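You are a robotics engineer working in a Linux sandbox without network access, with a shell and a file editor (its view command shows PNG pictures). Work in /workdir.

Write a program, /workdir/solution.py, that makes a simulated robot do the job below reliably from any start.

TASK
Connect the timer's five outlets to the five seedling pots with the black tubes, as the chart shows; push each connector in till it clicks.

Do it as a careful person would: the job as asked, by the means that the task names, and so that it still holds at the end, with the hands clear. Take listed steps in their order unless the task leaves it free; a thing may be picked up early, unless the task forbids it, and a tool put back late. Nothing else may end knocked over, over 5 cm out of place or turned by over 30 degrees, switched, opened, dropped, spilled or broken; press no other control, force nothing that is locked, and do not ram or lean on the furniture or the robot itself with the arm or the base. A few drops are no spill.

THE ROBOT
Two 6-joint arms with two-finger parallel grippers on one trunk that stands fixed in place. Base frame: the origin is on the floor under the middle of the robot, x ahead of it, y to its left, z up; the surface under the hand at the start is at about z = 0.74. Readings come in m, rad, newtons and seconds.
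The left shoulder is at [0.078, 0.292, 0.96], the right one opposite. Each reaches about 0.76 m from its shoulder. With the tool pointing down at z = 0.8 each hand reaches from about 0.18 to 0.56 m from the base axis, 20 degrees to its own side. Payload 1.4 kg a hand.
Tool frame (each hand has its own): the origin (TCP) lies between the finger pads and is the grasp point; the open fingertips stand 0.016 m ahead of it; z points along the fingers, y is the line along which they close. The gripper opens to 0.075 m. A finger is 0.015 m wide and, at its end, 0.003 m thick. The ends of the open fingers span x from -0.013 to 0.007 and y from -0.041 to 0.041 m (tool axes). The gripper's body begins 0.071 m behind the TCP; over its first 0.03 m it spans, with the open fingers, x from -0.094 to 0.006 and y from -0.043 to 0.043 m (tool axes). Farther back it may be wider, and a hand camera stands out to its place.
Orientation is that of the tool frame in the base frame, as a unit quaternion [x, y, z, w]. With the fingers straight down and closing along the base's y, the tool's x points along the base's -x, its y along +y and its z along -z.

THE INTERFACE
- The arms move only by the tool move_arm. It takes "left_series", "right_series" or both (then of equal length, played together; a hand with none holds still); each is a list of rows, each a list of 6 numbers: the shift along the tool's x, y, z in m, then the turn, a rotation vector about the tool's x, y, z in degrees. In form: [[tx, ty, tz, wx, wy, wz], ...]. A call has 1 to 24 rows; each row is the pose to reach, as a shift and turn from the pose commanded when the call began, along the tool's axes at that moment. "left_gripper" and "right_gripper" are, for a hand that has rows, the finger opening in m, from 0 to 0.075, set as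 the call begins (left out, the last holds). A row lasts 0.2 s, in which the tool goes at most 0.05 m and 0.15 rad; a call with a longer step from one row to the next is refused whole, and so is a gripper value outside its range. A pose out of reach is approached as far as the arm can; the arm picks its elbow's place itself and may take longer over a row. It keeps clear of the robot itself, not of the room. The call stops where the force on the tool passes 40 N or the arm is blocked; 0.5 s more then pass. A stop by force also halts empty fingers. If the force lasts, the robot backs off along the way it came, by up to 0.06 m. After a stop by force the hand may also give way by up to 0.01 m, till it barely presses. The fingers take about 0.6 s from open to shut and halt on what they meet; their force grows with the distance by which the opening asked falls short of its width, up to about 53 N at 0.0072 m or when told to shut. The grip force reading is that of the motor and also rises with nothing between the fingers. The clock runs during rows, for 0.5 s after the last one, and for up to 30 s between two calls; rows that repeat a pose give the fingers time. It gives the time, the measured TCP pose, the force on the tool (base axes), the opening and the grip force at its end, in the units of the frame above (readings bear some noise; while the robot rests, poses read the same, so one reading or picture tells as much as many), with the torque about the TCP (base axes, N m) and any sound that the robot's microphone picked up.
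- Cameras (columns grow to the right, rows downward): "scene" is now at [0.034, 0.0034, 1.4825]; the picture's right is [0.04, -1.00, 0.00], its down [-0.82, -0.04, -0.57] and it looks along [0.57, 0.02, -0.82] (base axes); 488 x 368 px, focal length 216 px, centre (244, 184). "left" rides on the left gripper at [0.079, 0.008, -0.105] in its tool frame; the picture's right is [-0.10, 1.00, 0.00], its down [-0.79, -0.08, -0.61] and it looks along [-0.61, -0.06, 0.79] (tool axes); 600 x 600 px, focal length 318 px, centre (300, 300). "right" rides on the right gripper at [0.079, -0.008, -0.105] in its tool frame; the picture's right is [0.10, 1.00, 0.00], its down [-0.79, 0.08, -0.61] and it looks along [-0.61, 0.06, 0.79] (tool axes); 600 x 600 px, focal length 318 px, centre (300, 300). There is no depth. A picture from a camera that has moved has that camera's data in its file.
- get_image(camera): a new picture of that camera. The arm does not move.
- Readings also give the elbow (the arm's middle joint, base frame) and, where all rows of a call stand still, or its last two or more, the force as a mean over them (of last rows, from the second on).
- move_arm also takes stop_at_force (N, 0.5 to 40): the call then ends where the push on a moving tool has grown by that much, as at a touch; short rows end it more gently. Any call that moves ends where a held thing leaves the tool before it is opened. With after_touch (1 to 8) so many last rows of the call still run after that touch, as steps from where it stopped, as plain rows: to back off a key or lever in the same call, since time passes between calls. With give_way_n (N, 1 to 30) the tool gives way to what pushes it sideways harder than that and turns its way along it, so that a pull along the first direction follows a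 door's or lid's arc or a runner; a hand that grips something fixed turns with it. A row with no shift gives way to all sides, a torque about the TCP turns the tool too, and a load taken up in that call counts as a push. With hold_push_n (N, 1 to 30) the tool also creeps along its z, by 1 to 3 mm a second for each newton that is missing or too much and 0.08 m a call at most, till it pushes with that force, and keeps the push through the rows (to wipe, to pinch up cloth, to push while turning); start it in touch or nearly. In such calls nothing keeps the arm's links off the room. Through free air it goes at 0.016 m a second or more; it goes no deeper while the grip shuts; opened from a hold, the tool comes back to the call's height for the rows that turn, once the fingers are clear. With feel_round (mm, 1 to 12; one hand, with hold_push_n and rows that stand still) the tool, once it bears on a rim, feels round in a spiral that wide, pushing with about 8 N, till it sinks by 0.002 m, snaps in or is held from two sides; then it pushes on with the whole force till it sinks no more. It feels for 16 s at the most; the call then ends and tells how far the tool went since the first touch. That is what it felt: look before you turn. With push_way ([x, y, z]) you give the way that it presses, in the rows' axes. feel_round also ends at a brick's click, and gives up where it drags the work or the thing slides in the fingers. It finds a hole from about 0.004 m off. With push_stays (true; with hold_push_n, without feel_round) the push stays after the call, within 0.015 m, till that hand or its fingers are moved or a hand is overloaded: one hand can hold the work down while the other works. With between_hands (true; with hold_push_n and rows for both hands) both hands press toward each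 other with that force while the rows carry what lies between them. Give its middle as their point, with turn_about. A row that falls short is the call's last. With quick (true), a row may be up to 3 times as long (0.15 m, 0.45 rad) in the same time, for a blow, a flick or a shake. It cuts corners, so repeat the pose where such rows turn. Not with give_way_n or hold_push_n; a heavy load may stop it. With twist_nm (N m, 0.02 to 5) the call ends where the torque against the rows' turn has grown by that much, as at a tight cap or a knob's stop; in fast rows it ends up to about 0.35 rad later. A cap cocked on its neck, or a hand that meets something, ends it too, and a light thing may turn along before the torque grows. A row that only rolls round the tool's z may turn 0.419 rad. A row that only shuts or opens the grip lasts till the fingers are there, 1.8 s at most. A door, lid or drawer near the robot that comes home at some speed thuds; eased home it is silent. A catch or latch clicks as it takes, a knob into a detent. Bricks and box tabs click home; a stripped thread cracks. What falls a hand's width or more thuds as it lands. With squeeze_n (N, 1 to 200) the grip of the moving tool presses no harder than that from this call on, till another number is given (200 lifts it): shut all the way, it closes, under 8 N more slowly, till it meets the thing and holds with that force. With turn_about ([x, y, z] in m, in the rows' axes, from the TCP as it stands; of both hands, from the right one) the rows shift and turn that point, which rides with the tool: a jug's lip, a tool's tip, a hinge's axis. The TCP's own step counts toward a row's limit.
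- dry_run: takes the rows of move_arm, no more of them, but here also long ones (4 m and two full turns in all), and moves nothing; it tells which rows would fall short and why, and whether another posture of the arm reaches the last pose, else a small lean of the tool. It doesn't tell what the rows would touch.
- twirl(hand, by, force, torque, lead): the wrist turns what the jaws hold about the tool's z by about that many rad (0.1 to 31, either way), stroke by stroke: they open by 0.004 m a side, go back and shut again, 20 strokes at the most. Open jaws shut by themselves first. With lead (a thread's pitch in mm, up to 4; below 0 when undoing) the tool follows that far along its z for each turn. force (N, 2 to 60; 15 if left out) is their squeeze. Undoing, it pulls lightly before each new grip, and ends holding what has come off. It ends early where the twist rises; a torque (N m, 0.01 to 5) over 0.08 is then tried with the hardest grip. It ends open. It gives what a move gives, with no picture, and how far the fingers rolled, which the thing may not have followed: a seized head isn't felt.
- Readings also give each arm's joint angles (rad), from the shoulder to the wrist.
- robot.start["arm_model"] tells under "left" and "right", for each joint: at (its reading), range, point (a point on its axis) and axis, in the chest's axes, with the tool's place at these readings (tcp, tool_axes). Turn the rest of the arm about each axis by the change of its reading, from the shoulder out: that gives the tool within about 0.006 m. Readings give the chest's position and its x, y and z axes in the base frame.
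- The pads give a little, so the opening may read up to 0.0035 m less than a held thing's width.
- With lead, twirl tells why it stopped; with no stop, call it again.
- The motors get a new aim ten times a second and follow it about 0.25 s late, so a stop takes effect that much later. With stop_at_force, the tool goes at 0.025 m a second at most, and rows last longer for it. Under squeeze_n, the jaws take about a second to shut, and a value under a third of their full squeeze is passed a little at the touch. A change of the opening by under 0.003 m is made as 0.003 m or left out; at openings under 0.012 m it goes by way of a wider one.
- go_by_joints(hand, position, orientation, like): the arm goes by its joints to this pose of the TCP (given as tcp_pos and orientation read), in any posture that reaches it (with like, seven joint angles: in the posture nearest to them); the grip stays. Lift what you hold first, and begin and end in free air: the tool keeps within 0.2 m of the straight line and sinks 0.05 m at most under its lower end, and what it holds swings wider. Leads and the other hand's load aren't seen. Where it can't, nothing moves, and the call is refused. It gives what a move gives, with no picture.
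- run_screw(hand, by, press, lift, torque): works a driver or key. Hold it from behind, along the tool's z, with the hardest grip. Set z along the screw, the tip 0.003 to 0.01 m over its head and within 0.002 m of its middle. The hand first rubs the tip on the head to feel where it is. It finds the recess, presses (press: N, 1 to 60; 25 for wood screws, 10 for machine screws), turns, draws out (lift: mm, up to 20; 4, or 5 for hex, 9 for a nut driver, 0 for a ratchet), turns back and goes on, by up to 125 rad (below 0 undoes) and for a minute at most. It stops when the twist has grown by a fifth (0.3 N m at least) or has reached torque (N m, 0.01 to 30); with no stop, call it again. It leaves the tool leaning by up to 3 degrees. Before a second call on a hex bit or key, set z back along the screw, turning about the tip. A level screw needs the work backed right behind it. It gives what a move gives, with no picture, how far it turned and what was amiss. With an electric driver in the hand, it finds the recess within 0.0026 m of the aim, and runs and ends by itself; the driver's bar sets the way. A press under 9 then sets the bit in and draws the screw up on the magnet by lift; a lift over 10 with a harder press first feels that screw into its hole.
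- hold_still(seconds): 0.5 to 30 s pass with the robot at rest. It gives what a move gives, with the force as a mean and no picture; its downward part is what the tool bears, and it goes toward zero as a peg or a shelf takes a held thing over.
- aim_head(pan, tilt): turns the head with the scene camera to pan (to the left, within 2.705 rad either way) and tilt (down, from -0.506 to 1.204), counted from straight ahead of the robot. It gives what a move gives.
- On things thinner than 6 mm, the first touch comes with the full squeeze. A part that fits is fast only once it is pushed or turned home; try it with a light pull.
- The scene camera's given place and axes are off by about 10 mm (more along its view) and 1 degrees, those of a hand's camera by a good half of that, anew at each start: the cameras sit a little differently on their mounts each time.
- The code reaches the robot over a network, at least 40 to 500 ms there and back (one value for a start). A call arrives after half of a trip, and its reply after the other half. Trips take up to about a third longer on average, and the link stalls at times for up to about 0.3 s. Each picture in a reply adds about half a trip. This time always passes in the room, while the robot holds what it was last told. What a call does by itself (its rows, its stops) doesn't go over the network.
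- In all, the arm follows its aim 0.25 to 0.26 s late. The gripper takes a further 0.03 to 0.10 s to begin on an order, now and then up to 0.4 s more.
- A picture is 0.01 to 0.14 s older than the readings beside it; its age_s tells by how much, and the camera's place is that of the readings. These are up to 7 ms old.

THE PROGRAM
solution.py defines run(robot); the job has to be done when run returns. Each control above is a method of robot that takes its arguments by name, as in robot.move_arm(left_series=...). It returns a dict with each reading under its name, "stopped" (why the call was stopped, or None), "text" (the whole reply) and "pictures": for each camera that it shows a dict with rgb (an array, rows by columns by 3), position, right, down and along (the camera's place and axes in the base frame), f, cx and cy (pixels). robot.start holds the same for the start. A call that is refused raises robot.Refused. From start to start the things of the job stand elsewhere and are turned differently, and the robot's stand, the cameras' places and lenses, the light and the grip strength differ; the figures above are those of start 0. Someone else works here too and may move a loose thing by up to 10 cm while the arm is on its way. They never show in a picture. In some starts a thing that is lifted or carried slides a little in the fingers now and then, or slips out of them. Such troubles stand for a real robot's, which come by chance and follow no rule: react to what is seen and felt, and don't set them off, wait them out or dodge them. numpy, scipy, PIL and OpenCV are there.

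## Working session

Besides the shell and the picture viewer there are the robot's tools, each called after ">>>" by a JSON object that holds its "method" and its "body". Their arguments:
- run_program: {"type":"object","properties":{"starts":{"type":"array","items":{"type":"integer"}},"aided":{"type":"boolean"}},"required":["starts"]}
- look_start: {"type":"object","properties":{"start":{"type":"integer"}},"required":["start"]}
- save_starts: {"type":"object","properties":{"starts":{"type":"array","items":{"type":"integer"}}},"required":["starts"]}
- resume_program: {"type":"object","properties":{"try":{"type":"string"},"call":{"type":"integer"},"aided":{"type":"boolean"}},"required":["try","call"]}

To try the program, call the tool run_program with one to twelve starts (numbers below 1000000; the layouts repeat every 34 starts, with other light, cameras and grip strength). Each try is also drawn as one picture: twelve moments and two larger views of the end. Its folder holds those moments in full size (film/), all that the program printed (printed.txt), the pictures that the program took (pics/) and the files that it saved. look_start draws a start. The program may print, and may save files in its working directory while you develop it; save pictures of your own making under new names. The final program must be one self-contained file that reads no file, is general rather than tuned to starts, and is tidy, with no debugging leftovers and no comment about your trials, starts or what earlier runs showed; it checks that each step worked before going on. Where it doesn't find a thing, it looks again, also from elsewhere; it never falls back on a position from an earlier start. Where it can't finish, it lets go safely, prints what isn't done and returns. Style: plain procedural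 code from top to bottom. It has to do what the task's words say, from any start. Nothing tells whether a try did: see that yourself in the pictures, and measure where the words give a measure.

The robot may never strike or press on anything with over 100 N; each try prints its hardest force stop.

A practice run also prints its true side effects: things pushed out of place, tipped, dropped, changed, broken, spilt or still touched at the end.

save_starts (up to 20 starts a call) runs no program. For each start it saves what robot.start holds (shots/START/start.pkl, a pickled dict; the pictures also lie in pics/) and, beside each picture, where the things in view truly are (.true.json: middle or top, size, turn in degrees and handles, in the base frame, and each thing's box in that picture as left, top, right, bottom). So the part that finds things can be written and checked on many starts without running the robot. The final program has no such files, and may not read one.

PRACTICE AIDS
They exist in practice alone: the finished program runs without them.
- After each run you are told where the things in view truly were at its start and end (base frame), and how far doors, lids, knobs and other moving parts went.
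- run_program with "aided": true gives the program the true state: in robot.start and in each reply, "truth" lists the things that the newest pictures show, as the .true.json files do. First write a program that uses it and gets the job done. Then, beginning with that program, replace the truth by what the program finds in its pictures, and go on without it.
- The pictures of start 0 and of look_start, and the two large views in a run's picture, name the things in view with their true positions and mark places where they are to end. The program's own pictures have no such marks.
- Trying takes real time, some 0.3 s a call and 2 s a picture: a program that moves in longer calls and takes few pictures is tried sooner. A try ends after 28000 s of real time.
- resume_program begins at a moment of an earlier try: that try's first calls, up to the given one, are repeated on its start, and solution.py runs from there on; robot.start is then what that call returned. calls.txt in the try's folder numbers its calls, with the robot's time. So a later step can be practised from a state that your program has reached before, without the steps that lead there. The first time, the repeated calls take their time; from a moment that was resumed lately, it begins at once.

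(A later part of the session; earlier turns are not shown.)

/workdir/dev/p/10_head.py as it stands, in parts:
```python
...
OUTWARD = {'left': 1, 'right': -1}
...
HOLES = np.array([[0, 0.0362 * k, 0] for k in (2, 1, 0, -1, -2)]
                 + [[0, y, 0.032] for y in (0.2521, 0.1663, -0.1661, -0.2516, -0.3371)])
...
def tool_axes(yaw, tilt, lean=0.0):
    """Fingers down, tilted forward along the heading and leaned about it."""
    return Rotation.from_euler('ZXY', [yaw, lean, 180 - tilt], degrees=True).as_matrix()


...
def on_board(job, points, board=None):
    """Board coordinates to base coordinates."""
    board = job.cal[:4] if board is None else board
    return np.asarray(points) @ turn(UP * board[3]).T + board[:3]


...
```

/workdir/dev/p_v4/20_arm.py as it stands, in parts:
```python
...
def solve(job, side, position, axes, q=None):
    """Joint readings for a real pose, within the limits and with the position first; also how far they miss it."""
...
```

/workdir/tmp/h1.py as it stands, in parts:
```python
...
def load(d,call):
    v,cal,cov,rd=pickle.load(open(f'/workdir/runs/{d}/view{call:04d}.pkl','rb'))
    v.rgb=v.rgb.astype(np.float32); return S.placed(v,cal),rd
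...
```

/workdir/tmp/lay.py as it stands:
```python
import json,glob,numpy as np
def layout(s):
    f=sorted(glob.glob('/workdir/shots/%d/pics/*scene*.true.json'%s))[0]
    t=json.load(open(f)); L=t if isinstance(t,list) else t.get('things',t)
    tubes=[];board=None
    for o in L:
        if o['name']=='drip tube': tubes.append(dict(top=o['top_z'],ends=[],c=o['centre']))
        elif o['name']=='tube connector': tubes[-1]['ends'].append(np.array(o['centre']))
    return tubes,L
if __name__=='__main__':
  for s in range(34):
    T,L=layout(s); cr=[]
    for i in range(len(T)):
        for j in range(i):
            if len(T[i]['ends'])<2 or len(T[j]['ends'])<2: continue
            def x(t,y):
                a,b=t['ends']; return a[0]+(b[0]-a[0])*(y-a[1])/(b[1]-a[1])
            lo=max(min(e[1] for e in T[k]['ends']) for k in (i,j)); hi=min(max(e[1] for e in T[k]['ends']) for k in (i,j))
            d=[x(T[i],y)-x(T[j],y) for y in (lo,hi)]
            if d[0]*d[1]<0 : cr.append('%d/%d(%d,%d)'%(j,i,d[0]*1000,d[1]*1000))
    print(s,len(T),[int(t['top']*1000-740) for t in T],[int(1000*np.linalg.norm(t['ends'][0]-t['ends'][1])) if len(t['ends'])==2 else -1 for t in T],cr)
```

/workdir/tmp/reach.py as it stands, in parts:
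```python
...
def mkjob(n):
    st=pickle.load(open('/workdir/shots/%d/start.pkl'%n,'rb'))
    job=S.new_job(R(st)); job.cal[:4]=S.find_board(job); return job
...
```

View /workdir/tmp/b.png

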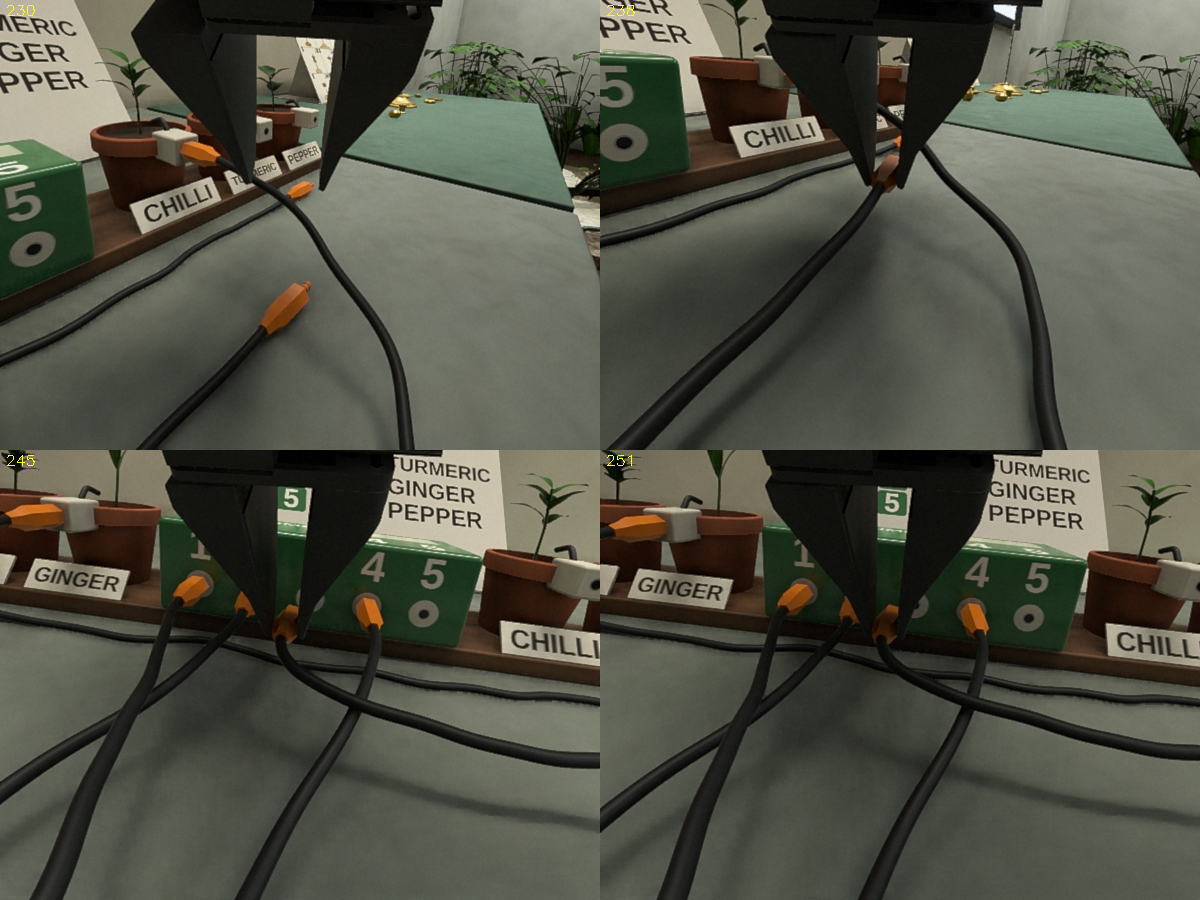

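View /workdir/tmp/a.png

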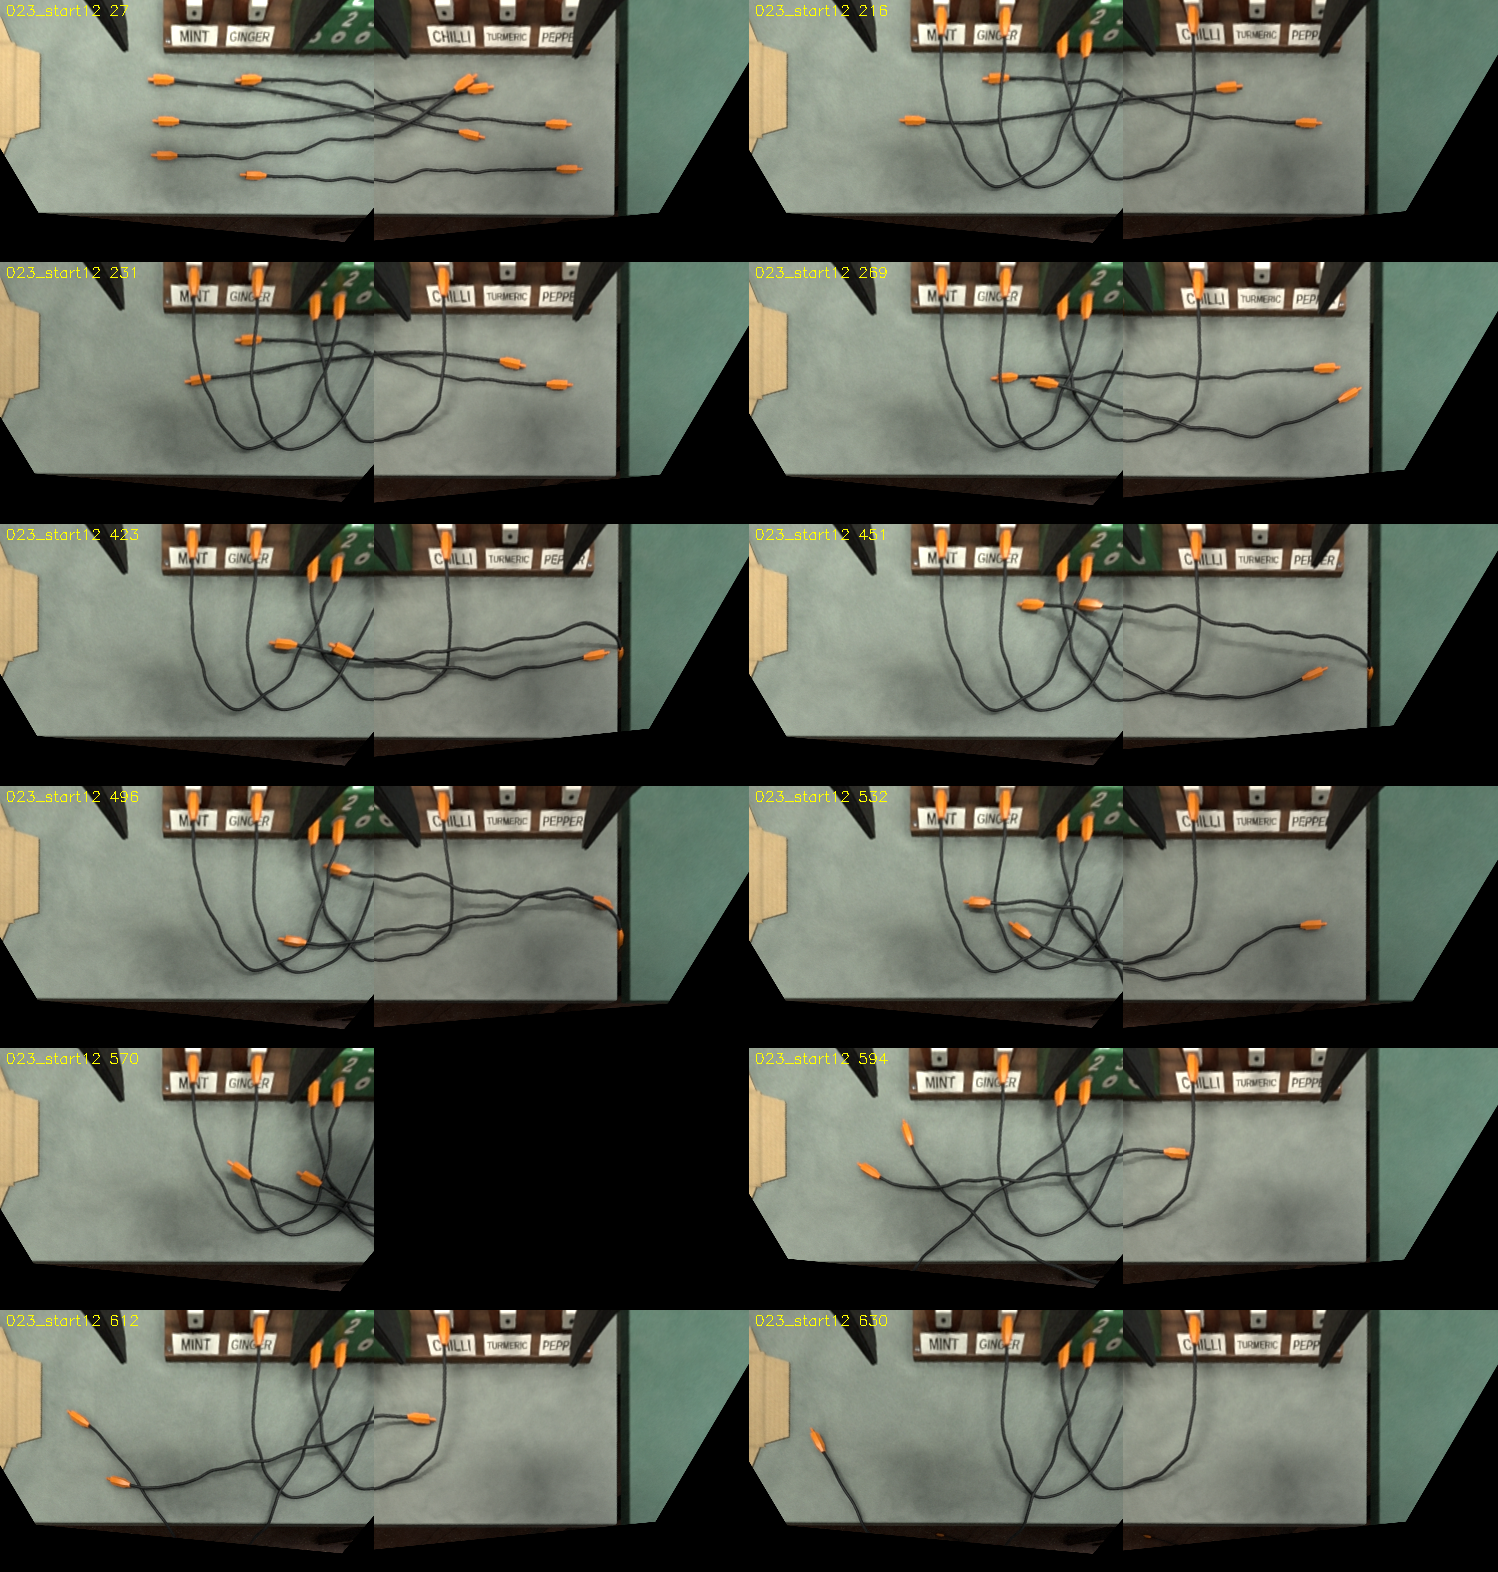

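```bash
cd /workdir && cat > tmp/elb.py <<'E'
from reach import *
for n,b,tests in [(12,[0.4935,0.1367,0.7755,-0.005],[('right',2),('right',3),('right',4),('right',7),('left',0),('left',2),('left',5)]),(16,[0.5528,0.0879,0.7755,-0.0094],[('right',2),('right',3),('right',4),('right',7),('right',8),('left',0),('left',2),('left',3),('left',4)]),(0,[0.4978,0.0951,0.7752,0.0106],[('right',0),('right',1),('right',2)]),(5,[0.5105,-0.0618,0.7752,0.0005],[('left',3),('left',1),('right',0)]),(23,[0.5032,-0.0073,0.7754,0.0091],[('right',0),('left',3)])]:
    import glob
    f=sorted(glob.glob('/workdir/runs/02[03]_start%d/view*.pkl'%n))[-1]
    v,cal,cov,rd=pickle.load(open(f,'rb'))
    job=mkjob(n); job.cal=cal
    o=[]
    for side,h in tests:
        q,e=S.solve(job,side,S.on_board(job,S.HOLES[h]+[-0.02,0,0.005]),S.tool_axes(0,36))
        q2,e2=S.solve(job,side,S.on_board(job,S.HOLES[h]+[-0.05,-0.03*S.OUTWARD[side],0.018]),S.tool_axes(0,36))
        o.append('%s%d %.2f/%.2f'%(side[0],h,q[2],q2[2]))
    print(n,cal[:2],o)
B=pickle.load(open('/workdir/tmp/boards.pkl','rb'))
for n in B:
    job=mkjob(n); job.cal[0]-=0.018
    print(n,job.cal[:2].round(2),' '.join('%s%d %.1f'%(s[0],h,S.solve(job,s,S.on_board(job,S.HOLES[h]+[-0.02,0,0.005]),S.tool_axes(0,36))[0][2]) for s,h in [('right',0),('right',2),('right',4),('right',7),('left',0),('left',2),('left',3),('left',4)]),end=' |\n')
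E
cd tmp; python3 elb.py
```

```text
12 [0.4953 0.139 ] ['r2 0.45/0.45', 'r3 0.93/0.81', 'r4 1.21/1.15', 'r7 1.65/1.63', 'l0 2.12/2.20', 'l2 1.99/2.04', 'l5 2.10/2.25']
16 [0.5532 0.0863] ['r2 0.49/0.45', 'r3 0.94/0.91', 'r4 1.18/1.18', 'r7 1.56/1.59', 'r8 1.78/1.85', 'l0 1.74/1.83', 'l2 1.57/1.62', 'l3 1.45/1.49', 'l4 1.30/1.32']
0 [0.499  0.0954] ['r0 0.45/0.45', 'r1 0.50/0.45', 'r2 0.97/0.88']
5 [ 0.5119 -0.0616] ['l3 0.83/0.72', 'l1 1.34/1.32', 'r0 1.42/1.40']
23 [ 0.5036 -0.0075] ['r0 1.15/1.10', 'l3 1.29/1.24']
0 [0.51 0.08] r0 0.5 r2 1.0 r4 1.4 r7 1.8 l0 1.9 l2 1.8 l3 1.6 l4 1.5 |
2 [ 0.44 -0.06] r0 1.7 r2 2.0 r4 2.2 r7 2.4 l0 1.9 l2 1.5 l3 1.3 l4 1.1 |
3 [0.51 0.1 ] r0 0.5 r2 0.9 r4 1.4 r7 1.7 l0 2.0 l2 1.8 l3 1.7 l4 1.6 |
4 [ 0.52 -0.02] r0 1.2 r2 1.5 r4 1.8 r7 2.0 l0 1.7 l2 1.4 l3 1.1 l4 0.9 |
5 [ 0.5  -0.07] r0 1.5 r2 1.8 r4 2.0 r7 2.1 l0 1.6 l2 1.2 l3 0.9 l4 0.5 |
6 [0.47 0.09] r0 0.5 r2 1.2 r4 1.6 r7 1.9 l0 2.2 l2 2.0 l3 1.9 l4 1.7 |
7 [ 0.47 -0.  ] r0 1.3 r2 1.7 r4 1.9 r7 2.1 l0 1.9 l2 1.6 l3 1.5 l4 1.3 |
8 [ 0.52 -0.01] r0 1.1 r2 1.5 r4 1.8 r7 1.9 l0 1.7 l2 1.4 l3 1.2 l4 0.9 |
9 [ 0.44 -0.01] r0 1.5 r2 1.8 r4 2.1 r7 2.3 l0 2.0 l2 1.8 l3 1.6 l4 1.4 |
10 [ 0.42 -0.05] r0 1.8 r2 2.1 r4 2.3 r7 2.4 l0 1.9 l2 1.6 l3 1.4 l4 1.2 |
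11 [ 0.5  -0.06] r0 1.5 r2 1.8 r4 2.0 r7 2.1 l0 1.6 l2 1.2 l3 0.9 l4 0.5 |
12 [0.53 0.14] r0 0.5 r2 0.5 r4 1.0 r7 1.5 l0 2.0 l2 1.8 l3 1.7 l4 1.6 |
13 [0.44 0.04] r0 1.2 r2 1.6 r4 1.9 r7 2.2 l0 2.2 l2 1.9 l3 1.8 l4 1.6 |
14 [0.43 0.08] r0 0.8 r2 1.4 r4 1.8 r7 2.1 l0 2.3 l2 2.1 l3 2.0 l4 1.8 |
15 [ 0.44 -0.  ] r0 1.4 r2 1.8 r4 2.1 r7 2.3 l0 2.0 l2 1.8 l3 1.6 l4 1.4 |
16 [0.55 0.08] r0 0.5 r2 0.6 r4 1.2 r7 1.6 l0 1.7 l2 1.6 l3 1.4 l4 1.3 |
17 [ 0.49 -0.01] r0 1.2 r2 1.6 r4 1.9 r7 2.1 l0 1.8 l2 1.5 l3 1.3 l4 1.1 |
18 [0.54 0.13] r0 0.5 r2 0.5 r4 1.0 r7 1.5 l0 1.9 l2 1.8 l3 1.7 l4 1.6 |
19 [ 0.48 -0.03] r0 1.4 r2 1.7 r4 2.0 r7 2.2 l0 1.8 l2 1.5 l3 1.3 l4 1.1 |
20 [0.46 0.03] r0 1.1 r2 1.6 r4 1.9 r7 2.1 l0 2.0 l2 1.8 l3 1.6 l4 1.5 |
21 [ 0.44 -0.06] r0 1.7 r2 2.0 r4 2.2 r7 2.3 l0 1.8 l2 1.5 l3 1.3 l4 1.0 |
22 [ 0.5  -0.08] r0 1.6 r2 1.8 r4 2.0 r7 2.1 l0 1.5 l2 1.1 l3 0.8 l4 0.5 |
23 [ 0.52 -0.  ] r0 1.0 r2 1.4 r4 1.7 r7 1.9 l0 1.7 l2 1.4 l3 1.2 l4 1.0 |
24 [0.44 0.13] r0 0.5 r2 1.0 r4 1.5 r7 1.9 l0 2.4 l2 2.2 l3 2.1 l4 2.0 |
25 [0.45 0.04] r0 1.1 r2 1.6 r4 1.9 r7 2.1 l0 2.1 l2 1.9 l3 1.7 l4 1.6 |
26 [0.49 0.04] r0 0.8 r2 1.4 r4 1.7 r7 2.0 l0 2.0 l2 1.8 l3 1.6 l4 1.4 |
27 [0.52 0.1 ] r0 0.5 r2 0.7 r4 1.3 r7 1.6 l0 1.9 l2 1.8 l3 1.7 l4 1.5 |
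28 [0.56 0.08] r0 0.5 r2 0.5 r4 1.2 r7 1.5 l0 1.7 l2 1.6 l3 1.4 l4 1.3 |
29 [0.52 0.13] r0 0.5 r2 0.5 r4 1.1 r7 1.5 l0 2.0 l2 1.8 l3 1.7 l4 1.6 |
30 [0.48 0.12] r0 0.5 r2 0.8 r4 1.3 r7 1.7 l0 2.2 l2 2.0 l3 1.9 l4 1.8 |
31 [ 0.45 -0.02] r0 1.5 r2 1.8 r4 2.1 r7 2.3 l0 1.9 l2 1.7 l3 1.5 l4 1.3 |
32 [ 0.48 -0.01] r0 1.3 r2 1.6 r4 1.9 r7 2.1 l0 1.8 l2 1.5 l3 1.4 l4 1.1 |
33 [0.54 0.13] r0 0.5 r2 0.5 r4 1.0 r7 1.5 l0 1.9 l2 1.8 l3 1.7 l4 1.6 |
```

```bash
cd /workdir; wc -l dev/p/*.py; cat dev/p/10_head.py dev/p/20_arm.py
```

```text
  113 dev/p/10_head.py
  176 dev/p/20_arm.py
  180 dev/p/30_cal.py
  135 dev/p/40_see.py
   34 dev/p/60_setup.py
  151 dev/p/70_plan.py
  281 dev/p/80_act.py
   77 dev/p/90_main.py
 1147 total
"""Connect the drip timer's five outlets to the seedling pots as the chart shows.

The hand cameras are calibrated on the fingertips and on the board's ten holes. Then, line by line, one end of
a tube is picked up, tugged to see which connector is its other end, and both ends are pushed in till they click.
Lengths are in metres. A yaw of 0 points into the board (the base's +x).
"""
import itertools
from types import SimpleNamespace

import cv2
import numpy as np
from scipy.optimize import least_squares, linear_sum_assignment
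from scipy.spatial.transform import Rotation
import pickle, os, traceback  #D
np.set_printoptions(precision=4, suppress=True, linewidth=220)  #D
LOG = open('log.txt', 'w') if 'runs' in os.getcwd() else None  #D
def note(*a): print(*a, file=LOG, flush=True)  #D
def mm(v): return (np.asarray(v) * 1000).round(1)  #D

SIDES = ('left', 'right')
OUTWARD = {'left': 1, 'right': -1}
OTHER = {'left': 'right', 'right': 'left'}
FORWARD, LEFT, UP = np.eye(3)

# The board, measured from the hole of outlet 3: outlets 1 to 5, then the pots' sockets from left to right.
HOLES = np.array([[0, 0.0362 * k, 0] for k in (2, 1, 0, -1, -2)]
                 + [[0, y, 0.032] for y in (0.2521, 0.1663, -0.1661, -0.2516, -0.3371)])
TABLE_Z = 0.74
OUTLET_HEIGHT = 0.035

# A connector, along its axis from its middle: rings (station, radius) of the six-sided body and of the nipple.
BODY = ((-0.019, 0.0037), (-0.009, 0.007), (0.011, 0.007), (0.013, 0.0055))
NIPPLE = ((0.013, 0.0025), (0.0205, 0.0025), (0.023, 0.0018))
NOSE = 0.023
TAUT = 0.48  # from a plugged connector's tail to the hand that holds the tube's other end
HANGING = 0.515  # the hand's height over the table when the lower end of a hanging tube touches it
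LYING_Z = TABLE_Z + 0.006

# The arms: the joints that exist, their stiffness (N m / rad) and how far friction lets them trail (rad).
JOINTS = [0, 1, 3, 4, 5, 6]
STIFFNESS = np.array([80.0, 80.0, 80.0, 10.0, 10.0, 10.0])
TRAIL = np.array([0.005, 0.012, 0.009, 0.009, 0.010, 0.008])
WRIST_HANGS = 3.17  # sum of the pitch joints at which the hand's weight swings through the wrist's backlash
WIDE = 0.075
FINGERTIP = np.array([0.0055, 0.0, 0.0157])  # the lowest corner of the fingers, in the tool frame
STAND = np.array([0.174, 0.475, 0.865])  # how far the robot's own stand reaches ahead, to the sides and up

# The gripper's shape in the tool frame: a finger's (z, front edge, thickness), and corners of the body and camera.
FINGER = ((0.016, -0.005, 0.003), (0.006, -0.013, 0.005), (-0.004, -0.022, 0.007), (-0.017, -0.033, 0.013),
          (-0.031, -0.045, 0.021), (-0.047, -0.065, 0.03))
HAND = np.array([[x, side * y, z] for side in (-1, 1) for x, y, z in (
    (-0.1, 0.05, -0.057), (-0.05, 0.05, -0.065), (0.006, 0.05, -0.071), (-0.1, 0.05, -0.11), (0.03, 0.04, -0.17), (0.1, 0.025, -0.112))])

# Ways of taking hold, as (cost, twist from the connector's heading, tilt, lean). Only the firm ones serve for pushing.
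TILT = 36.0
FIRM_GRASPS = sorted((abs(twist) / 30 + abs(lean) / 10, twist, TILT, lean) for twist in (0, -15, 15, -30, 30) for lean in (0, -10, 10))
ANY_GRASPS = sorted((abs(twist) / 30 + abs(lean) / 14 + flip / 360 + (TILT - tilt) / 60, twist + flip, tilt, lean)
                    for twist in (0, -20, 20, -40, 40) for flip in (0, 180) for tilt in (TILT, 12.0) for lean in (0, -14, 14, -28, 28))

LIGHT_PUSH = 3.0  # newtons, while the nipple feels for its hole
SIGHT = 0.3  # how steeply the hand's camera looks down on a held nipple
SEARCH = 0.001 * np.array([0.7, 0.7, 0.7, 2.3, 3.4, 2.0, 0.0, -1.4, -2.8, -2.0, -0.3, 1.2])  # how far beside the hole the nipple strokes

# One arm's part of the calibration, and how uncertain each number is at first.
OFFSETS, BACKLASH, LEAN, SHIFT = slice(0, 6), 6, slice(7, 9), slice(9, 12)
MOUNT_SHIFT, MOUNT_TURN, LOCAL = slice(12, 15), slice(15, 18), slice(18, 24)
ARM_SPREAD = np.repeat([0.04, 0.012, 0.015, 0.006, 0.012, 0.011, 0.0012, 0.003], [6, 1, 2, 3, 3, 3, 3, 3])
BOARD_SPREAD = np.array([0.025, 0.025, 0.002, 0.04])


class GiveUp(Exception):
    """The job cannot be carried on."""


# ---------------------------------------------------------------- geometry

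def turn(vector):
    return cv2.Rodrigues(np.asarray(vector, float))[0]


def turn_vector(matrix):
    return Rotation.from_matrix(matrix).as_rotvec()


def wrap(degrees):
    return (degrees + 180) % 360 - 180


def heading(yaw):
    return np.array([np.cos(np.radians(yaw)), np.sin(np.radians(yaw)), 0.0])


def tool_axes(yaw, tilt, lean=0.0):
    """Fingers down, tilted forward along the heading and leaned about it."""
    return Rotation.from_euler('ZXY', [yaw, lean, 180 - tilt], degrees=True).as_matrix()


def difference(one, other):
    """How far two sightings of a connector lie apart, with a turn of 25 degrees counted as a centimetre."""
    return np.linalg.norm((one.centre - other.centre)[:2]) + 0.0004 * abs(wrap(one.yaw - other.yaw))


def describe(job, c): return '(%.0f %.0f %.0f y%.0f c%.2f)' % (*(1000 * from_board(job, c.centre) + [0, 0, 29]), c.yaw, getattr(c, 'clutter', 0))  #D
def on_board(job, points, board=None):
    """Board coordinates to base coordinates."""
    board = job.cal[:4] if board is None else board
    return np.asarray(points) @ turn(UP * board[3]).T + board[:3]


def from_board(job, points):
    return (np.asarray(points) - job.cal[:3]) @ turn(UP * job.cal[3])


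# ---------------------------------------------------------------- arms

def new_arm(start, side):
    model = start['arm_model'][side]
    axes = np.array(model['axis'])[JOINTS]
    first = 4 + len(ARM_SPREAD) * SIDES.index(side)
    return SimpleNamespace(
        side=side, part=slice(first, first + len(ARM_SPREAD)), chest=np.array(start['chest position']),
        axes=axes / np.linalg.norm(axes, axis=1)[:, None], points=np.array(model['point'])[JOINTS],
        zero=np.array(model['at'])[JOINTS], limits=np.array(model['range'])[JOINTS].T, tcp=np.array(model['tcp']),
        tool=Rotation.from_matrix(np.array(model['tool_axes']).T).as_matrix(),
        command=np.array(start[side + '_joint angles'])[JOINTS], lag=np.array([TRAIL, -TRAIL]))


def kinematics(arm, q):
    """Nominal tool position, tool axes and Jacobian."""
    axes, points, rotation, origin = np.zeros((6, 3)), np.zeros((6, 3)), np.eye(3), arm.chest
    for j in range(6):
        axes[j], points[j] = rotation @ arm.axes[j], rotation @ arm.points[j] + origin
        rotation = rotation @ turn(arm.axes[j] * (q[j] - arm.zero[j]))
        origin = points[j] - rotation @ arm.points[j]
    tcp = rotation @ arm.tcp + origin
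    return tcp, rotation @ arm.tool, np.vstack([np.cross(axes, tcp - points).T, axes.T])


def calibrated(arm, cal, q):
    """Where the tool really is when the joints read q."""
    c = cal[arm.part]
    actual = q + c[OFFSETS]
    actual[3] += c[BACKLASH] * np.tanh((WRIST_HANGS - q[1:4].sum()) / 0.05)
    tcp, axes, jacobian = kinematics(arm, actual)
    lean, shoulder = turn([*c[LEAN], 0]), arm.chest + arm.points[0]
    return shoulder + lean @ (tcp - shoulder) + c[SHIFT] + c[LOCAL][:3], turn(c[LOCAL][3:]) @ lean @ axes, jacobian


def joints(job, side):
    return np.array(job.reading[side + '_joint angles'])[JOINTS]


def hand_pose(job, side):
    """The tool's real pose now; the TCP reading is finer than the joint readings."""
    arm, q = job.arms[side], joints(job, side)
    tcp, axes, _ = calibrated(arm, job.cal, q)
    return tcp + job.reading[side + '_tcp_pos'] - kinematics(arm, q)[0], axes


def solve(job, side, position, axes, q=None):
    """Joint readings for a real pose, within the limits and with the position first; also how far they miss it."""
    arm = job.arms[side]
    low, high = arm.limits + [[0.07], [-0.07]]
    low[2] = 0.45
    if q is None:
        wrist = position - 0.17 * axes[:, 2] - 0.04 * axes[:, 0] - arm.points[0]
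        q = np.array([-np.arctan2(wrist[1], wrist[0]), 0.6, 1.7, 0.6, 1.57, 0.0])
    weight = np.repeat([1.0, 0.08], 3)
    for _ in range(40):
        tcp, tool, jacobian = calibrated(arm, job.cal, q)
        error = np.r_[position - tcp, turn_vector(axes @ tool.T)] * weight
        jacobian, free = jacobian * weight[:, None], np.ones(6, bool)
        for _ in range(2):
            step = np.linalg.solve((jacobian * free).T @ (jacobian * free) + 2e-5 * np.eye(6), error @ jacobian * free)
            free &= ~(((q <= low) & (step < 0)) | ((q >= high) & (step > 0)))
        if np.abs(step).max() < 1e-4:
            break
        q = np.clip(q + step * min(1.0, 0.4 / np.abs(step).max()), low, high)
    return q, np.linalg.norm(error)


def play(job, paths, grip=None, speed=0.04):
    """Send commanded joint paths (one for each moving hand) as rows. Returns False if the robot stopped early."""
    poses = {}
    for side, path in paths.items():
        arm = job.arms[side]
        poses[side] = [(arm.command, *kinematics(arm, arm.command)[:2])]
        for q in path:
            last, tcp, tool = poses[side][-1]
            goal = kinematics(arm, q)
            count = int(max(np.linalg.norm(goal[0] - tcp) / speed, np.linalg.norm(turn_vector(tool.T @ goal[1])) / 0.13,
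                            np.abs(q - last).max() / 0.2)) + 1
            poses[side] += [(k, *kinematics(arm, k)[:2]) for k in np.linspace(last, q, count + 1)[1:]]
    length = max(len(series) for series in poses.values())
    for first in range(0, length - 1, 24):
        call = {}
        for side, series in poses.items():
            series = (series + series[-1:] * length)[first:min(first + 25, length)]
            _, origin, frame = series[0]
            call[side + '_series'] = [[*map(float, (tcp - origin) @ frame),
                                       *map(float, np.degrees(turn_vector(frame.T @ tool)))] for _, tcp, tool in series[1:]]
            job.arms[side].command = series[-1][0]
            if grip is not None:
                call[side + '_gripper'] = float(grip)
        job.reading = job.robot.move_arm(**call)
        job.heard += str(job.reading.get('heard', ''))
        odd = [l for l in job.reading['text'].split('\n') if not l.startswith(('left_', 'right_', 'chest', 'head', 'time_s', 'left joints', 'right joints', 'truth', 'stops so far'))]  #D
        job.calls += 1  #D
        if job.reading['time_s'] > MAXTIME and grip != WIDE: raise GiveUp('time')  #D
        if odd: note('   call', job.calls, 't', job.reading['time_s'], odd)  #D
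        if job.reading['stopped'] or 'out of reach' in job.reading['text']:
            job.reading = job.robot.hold_still(seconds=1.0)
            job.calls += 1  #D
            for side in paths:
                job.arms[side].command = joints(job, side) - job.arms[side].lag.mean(0)
            return False
    return True


def line_to(job, side, waypoints, speed=0.04):
    """Joint readings along straight lines through real poses, from where the hand is."""
    q, path = joints(job, side), []
    position, axes = hand_pose(job, side)
    for goal, goal_axes in waypoints:
        swing = turn_vector(goal_axes @ axes.T)
        count = int(max(np.linalg.norm(goal - position) / (0.95 * speed), np.linalg.norm(swing) / 0.12)) + 1
        for k in np.arange(1, count + 1) / count:
            q, _ = solve(job, side, position + k * (goal - position), turn(k * swing) @ axes, q)
            path.append(q)
        position, axes = goal, goal_axes
    return path


def lead(job, side, path):
    """Commands that bring the joints to these readings in spite of sag and friction, and the way each joint last goes."""
    arm, q = job.arms[side], joints(job, side)
    lag, way, commands = q - arm.command, np.zeros(6), []
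    lag = np.clip(lag, arm.lag.min(0) - 0.005, arm.lag.max(0) + 0.005)
    for goal in path:
        moves = np.abs(goal - q) > 0.003
        way = np.where(moves, np.sign(goal - q), way)
        lag = np.where(moves, np.where(way > 0, arm.lag[1], arm.lag[0]), lag)
        q = np.where(moves, goal, q)
        commands.append(goal - lag)
    return commands, way


def move(job, routes, grip=None, speed=0.04, free=True, rest=0):
    """Move hands through real poses. In free air the joints' lag is learned from where they come to rest."""
    led = {side: lead(job, side, line_to(job, side, route, speed)) for side, route in routes.items()}
    done = play(job, {side: path + path[-1:] * rest for side, (path, _) in led.items()}, grip, min(0.047, 1.5 * speed))
    for side, (_, way) in led.items() if done and free else ():
        arm = job.arms[side]
        surprise = joints(job, side) - arm.command - np.where(way > 0, arm.lag[1], arm.lag[0])
        note('   moved', side, 'call', job.calls, 't', job.reading['time_s'], 'err', mm(hand_pose(job, side)[0] - routes[side][-1][0]), 'surprise', mm(surprise).round(0), way.astype(int))  #D
        if np.abs(surprise).max() > 0.04:
            note('   ASTRAY', side, mm(surprise).round(0), 'call', job.calls)  #D
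            arm.command = joints(job, side) - arm.lag.mean(0)
            move(job, {side: routes[side][-1:]}, free=False, rest=rest)
        else:
            arm.lag += np.clip(surprise, -0.015, 0.015) * np.abs(way) * np.array([0.25 - 0.1 * way, 0.25 + 0.1 * way])
    return done


def steer(job, side, position, axes):
    """A short step that also makes up for what the last one missed."""
    now = solve(job, side, *hand_pose(job, side), joints(job, side))[0]
    return play(job, {side: [job.arms[side].command + solve(job, side, position, axes, now)[0] - now]}, speed=0.025)


def set_grip(job, side, opening):
    play(job, {side: [job.arms[side].command] * 3}, opening)
    return job.reading[side + '_opening']


def transit(job, side, position, axes, height=0.88):
    """Waypoints up to a clear height, across and down to a pose."""
    here, here_axes = hand_pose(job, side)
    if np.linalg.norm((position - here)[:2]) < 0.03:
        return [(position, axes)]
    route = [(np.r_[here[:2], height], here_axes)] if here[2] < height - 0.01 else []
    route += [(np.r_[position[:2], height], axes)] if position[2] < height - 0.01 else []
    return route + [(position, axes)]


def parking(job, side):
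    return transit(job, side, np.array([0.27, 0.48 * OUTWARD[side], 1.02]), tool_axes(0, 10), 0.95)
```

```bash
cd /workdir; cat dev/p/30_cal.py dev/p/60_setup.py
```

```text
# ---------------------------------------------------------------- pictures and calibration

def project(view, points):
    local = (np.asarray(points) - view.position) @ view.axes
    return local[..., :2] / np.maximum(local[..., 2:], 0.01) * view.f + view.centre


def rectify(view, image, origin, down, across, shape):
    """Resample a picture on a plane: row i and column j lie at origin + i * down + j * across."""
    i, j = np.indices(shape)[..., None]
    pixels = project(view, origin + i * down + j * across).astype(np.float32)
    return cv2.remap(image, pixels[..., 0], pixels[..., 1], cv2.INTER_LINEAR)


def new_view(picture):
    return SimpleNamespace(
        rgb=np.asarray(picture['rgb'], np.float32), f=picture['f'], centre=np.array([picture['cx'], picture['cy']]) - 0.5,
        position=np.array(picture['position']), axes=np.c_[picture['right'], picture['down'], picture['along']])


def placed(view, cal):
    """A hand camera's view at the pose that this calibration gives it."""
    c = cal[view.arm.part]
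    tcp, tool, _ = calibrated(view.arm, cal, view.q)
    return SimpleNamespace(**{**vars(view), 'tcp': tcp + tool @ view.fine, 'tool': tool,
                              'position': tcp + tool @ (view.mount + c[MOUNT_SHIFT]),
                              'axes': tool @ turn(c[MOUNT_TURN]) @ view.mount_axes})


def take_picture(job, side):
    reply = job.robot.get_image(camera=side)
    view = new_view(reply['pictures'][side])
    job.calls += 1  #D
    view.truth = reply.get('truth'); view.call = job.calls; view.opening = job.reading[side + '_opening']  #D
    view.arm, view.q = job.arms[side], joints(job, side)
    tcp, tool, _ = kinematics(view.arm, view.q)
    view.mount, view.mount_axes = (view.position - tcp) @ tool, tool.T @ view.axes
    view.fine = (job.reading[side + '_tcp_pos'] - tcp) @ tool
    if LOG: pickle.dump((SimpleNamespace(**{**vars(view), 'rgb': view.rgb.astype(np.uint8)}), job.cal, job.cov, {k: v for k, v in job.reading.items() if k not in ('pictures', 'truth', 'text')}), open('view%04d.pkl' % job.calls, 'wb'))  #D
    return view


def slopes(predict, cal, arm):
    value = predict(cal).ravel()
    jacobian = np.zeros((len(value), len(cal)))
    for k in [*range(4), *range(len(cal))[arm.part]]:
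        jacobian[:, k] = (predict(cal + 1e-5 * np.eye(len(cal))[k]).ravel() - value) / 1e-5
    return value, jacobian


def absorb(job, arm, predict, measured, noise):
    """Iterated Kalman update of the calibration with measured pixels."""
    cal = job.cal
    for _ in range(3):
        value, jacobian = slopes(predict, cal, arm)
        gain = np.linalg.solve(jacobian @ job.cov @ jacobian.T + noise ** 2 * np.eye(len(value)), jacobian @ job.cov).T
        cal = job.cal + gain @ (np.ravel(measured) - value + jacobian @ (cal - job.cal))
    cov = job.cov - gain @ jacobian @ job.cov
    job.cal, job.cov = cal, (cov + cov.T) / 2
    note('   absorbed', len(value) // 2, 'points, rms px', np.sqrt(np.mean((predict(cal).ravel() - np.ravel(measured)) ** 2)).round(2), 'local', mm(cal[arm.part][LOCAL]))  #D


def find_dots(job, view):
    """Pixels of dark dots in a light surround, of the holes' size, on the plane of the board's face."""
    step = 0.0005
    origin = on_board(job, [0, 0.36, 0.1])
    down, across = -UP * step, (on_board(job, -LEFT) - on_board(job, 0 * LEFT)) * step
    face = cv2.GaussianBlur(rectify(view, view.rgb[..., 0] + view.rgb[..., 2], origin, down, across, (340, 1620)), (0, 0), 1.2)
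    i, j = np.indices((25, 25)) - 12
    radius = np.hypot(i, j)
    ring = cv2.erode(face, (np.abs(radius - 11) < 0.8).astype(np.uint8))
    core = cv2.filter2D(face, -1, (radius < 4) / np.sum(radius < 4))
    contrast = (ring - core) / (ring + core + 20)
    dots = []
    for row, column in np.argwhere((contrast > 0.07) & (contrast == cv2.dilate(contrast, np.ones((15, 15))))):
        spot = np.array([column, row], float)
        for _ in range(4):
            patch = cv2.getRectSubPix(face, (25, 25), tuple(spot))
            weight = np.clip(0.8 * ring[row, column] + 0.2 * core[row, column] - patch, 0, None) * (radius < 10.5) + 1e-9
            spot += np.array([np.sum(weight * j), np.sum(weight * i)]) / weight.sum()
        dots.append(project(view, origin + spot[1] * down + spot[0] * across))
    return np.array(dots).reshape(-1, 2)


def match_dots(expected, spread, dots, candidates):
    """The likeliest pairing of holes with dots: each single pair is tried and extended greedily."""
    def likelihoods(mean, cov, pairs):
        scores = np.full((len(HOLES), len(dots)), -np.inf)
        for h in set(candidates) - set(pairs):
            block = cov[2 * h:2 * h + 2, 2 * h:2 * h + 2]
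            miss = dots - mean[2 * h:2 * h + 2]
            distance = np.sum(miss @ np.linalg.inv(block) * miss, axis=1)
            scores[h] = np.where(distance < 20, 8 - 0.5 * distance - 0.5 * np.log(np.linalg.det(block)), -np.inf)
        scores[:, list(pairs.values())] = -np.inf
        return scores

    best, best_total = {}, 3.0
    for h, d in np.argwhere(np.isfinite(likelihoods(expected, spread, {}))):
        mean, cov, pairs, total = expected, spread, {}, 0.0
        scores = likelihoods(mean, cov, pairs)
        while not pairs or scores[h, d] > 0:
            total, pairs[h], rows = total + scores[h, d], d, slice(2 * h, 2 * h + 2)
            gain = cov[:, rows] @ np.linalg.inv(cov[rows, rows])
            mean, cov = mean + gain @ (dots[d] - mean[rows]), cov - gain @ cov[rows]
            scores = likelihoods(mean, cov, pairs)
            h, d = np.unravel_index(scores.argmax(), scores.shape)
        if total > best_total:
            best, best_total = pairs, total
    return best


def register(job, view):
    """Refine the calibration on the free holes that a picture shows. Returns the placed view, with their pixels."""
    local = np.arange(len(job.cal))[view.arm.part][LOCAL]
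    job.cal, job.cov = job.cal.copy(), job.cov.copy()
    job.cal[local], job.cov[local], job.cov[:, local] = 0, 0, 0
    job.cov[local, local] = ARM_SPREAD[LOCAL] ** 2 * (9 if abs(view.q[1:4].sum() - WRIST_HANGS) < 0.12 else 1)

    def predict(cal):
        return project(placed(view, cal), on_board(job, HOLES, cal[:4]))

    expected, jacobian = slopes(predict, job.cal, view.arm)
    candidates = [h for h in range(len(HOLES)) if h not in job.plugged and np.abs(expected[2 * h:2 * h + 2] - 300).max() < 380]
    dots = find_dots(job, placed(view, job.cal))
    pairs = match_dots(expected, jacobian @ job.cov @ jacobian.T + np.eye(len(expected)), dots, candidates)
    note('   holes', view.arm.side, 'call', view.call, sorted(map(int, pairs)), 'of', len(dots), 'dots')  #D
    if pairs:
        absorb(job, view.arm, lambda cal: predict(cal)[list(pairs)], dots[list(pairs.values())], 0.4)
    view = placed(view, job.cal)
    view.holes = {h: dots[d] for h, d in pairs.items()}
    return view


def find_fingertips(views):
    """Pixels of the two open fingertips: the gripper is what stays dark in all of a hand's pictures."""
    light = np.max([cv2.GaussianBlur(view.rgb.max(2), (0, 0), 0.6) for view in views], axis=0)
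    level = 0.5 * (np.median(light[480:580, 240:360]) + np.percentile(light[160:300, 130:470], 30))
    dark = cv2.resize(light, None, fx=4, fy=4, interpolation=cv2.INTER_CUBIC) < level
    labels = cv2.connectedComponents(cv2.morphologyEx(dark.astype(np.uint8), cv2.MORPH_OPEN, np.ones((7, 7))))[1]
    gripper = labels == np.bincount(labels[1900:2300, 960:1440].ravel())[1:].argmax() + 1
    tips = []
    for columns in (slice(0, 1200), slice(1200, 2400)):
        rows, across = np.nonzero(gripper[:, columns])
        end = rows < rows.min() + 10
        tips.append([(across[end].mean() + columns.start + 0.5) / 4 - 0.5, rows.min() / 4 - 0.5])
    return np.array(tips)


def calibrate_mount(job, views):
    tips = FINGERTIP + np.outer([-0.5, 0.5], LEFT) * (job.reading[views[0].arm.side + '_opening'] + 0.0032)

    def predict(cal):
        view = placed(views[-1], cal)
        return project(view, view.tcp + tips @ view.tool.T)

    found = find_fingertips(views)
    note('   tips', found.ravel(), predict(job.cal).ravel())  #D
    if np.abs(found - predict(job.cal)).max() > 110 or abs(np.diff(found - predict(job.cal), axis=0)[0, 1]) > 8:
        return False
    absorb(job, views[0].arm, predict, found, 0.5)
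    return True


def find_board(job):
    """The rough place of outlet 3, from the green timer in the head camera's picture."""
    for pan, tilt in ((0.0, 0.95), (0.4, 0.85), (-0.4, 0.85), (0.0, 0.7)):
        job.reading = job.robot.aim_head(pan=pan, tilt=tilt)
        view = new_view(job.robot.get_image(camera='scene')['pictures']['scene'])
        job.calls += 2  #D
        origin, step = np.array([0.85, 0.6, TABLE_Z + 0.06]), 0.004
        top = rectify(view, view.rgb, origin, -FORWARD * step, -LEFT * step, (160, 300))
        green = np.clip(((top[..., 1] - top[..., [0, 2]].max(2)) / (top.sum(2) + 30) - 0.04) / 0.05, 0, 1)
        score = cv2.blur(green, (48, 22)) - 1.3 * (cv2.blur(green, (72, 36)) - 0.407 * cv2.blur(green, (48, 22)))
        row, column = np.unravel_index(score.argmax(), score.shape)
        note('board score', score.max(), origin[0] - row * step - 0.02, origin[1] - column * step)  #D
        if score.max() > 0.4:
            return np.array([origin[0] - row * step - 0.02, origin[1] - column * step, TABLE_Z + OUTLET_HEIGHT, 0.0])
    raise GiveUp('the timer was not found')


# ---------------------------------------------------------------- getting to know the place

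def look_from(job, side, place, yaw, tilt):
    """Take a picture with the hand at a place given as (x, y from outlet 3, height over the floor)."""
    position = np.r_[on_board(job, [place[0], place[1], 0])[:2], place[2]]
    move(job, {side: transit(job, side, position, tool_axes(yaw, tilt), 0.0)}, WIDE, rest=1)
    return register(job, take_picture(job, side))


def calibrate_hand(job, side):
    """Look at the board from several sides. Returns the views."""
    out, views = OUTWARD[side], []
    for shift in (0.0, -0.03, 0.02):
        for x, y, z, yaw, tilt in ((-0.16, 0.13, 0.92, 0, 25), (-0.12, 0.0, 0.87, -10, 36),
                                   (-0.12, 0.14, 0.87, 35, 30), (-0.11, 0.25, 0.86, -15, 36), (-0.08, 0.08, 1.04, -10, 55)):
            views.append(look_from(job, side, (x + shift, (y + shift) * out, z - shift), yaw * out, tilt))
        if sum(len(view.holes) >= 3 for view in views) >= 3 and calibrate_mount(job, views):
            return views
    raise GiveUp('the %s camera could not be calibrated on the board' % side)


def overhead(job, side):
    position = on_board(job, [-0.23, 0.24 * OUTWARD[side], 0])
    return transit(job, side, np.array([max(position[0], 0.23), position[1], 1.02]), tool_axes(0, 12), 0.92)


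def new_job(robot):
    return SimpleNamespace(
        robot=robot, reading=robot.start, heard='', arms={side: new_arm(robot.start, side) for side in SIDES},
        calls=0,  #D
        cal=np.zeros(4 + 2 * len(ARM_SPREAD)), cov=np.diag(np.r_[BOARD_SPREAD, ARM_SPREAD, ARM_SPREAD] ** 2),
        lines=[], plugged=set(), above={}, free=[], holds={}, loose=None, tried=[])
```

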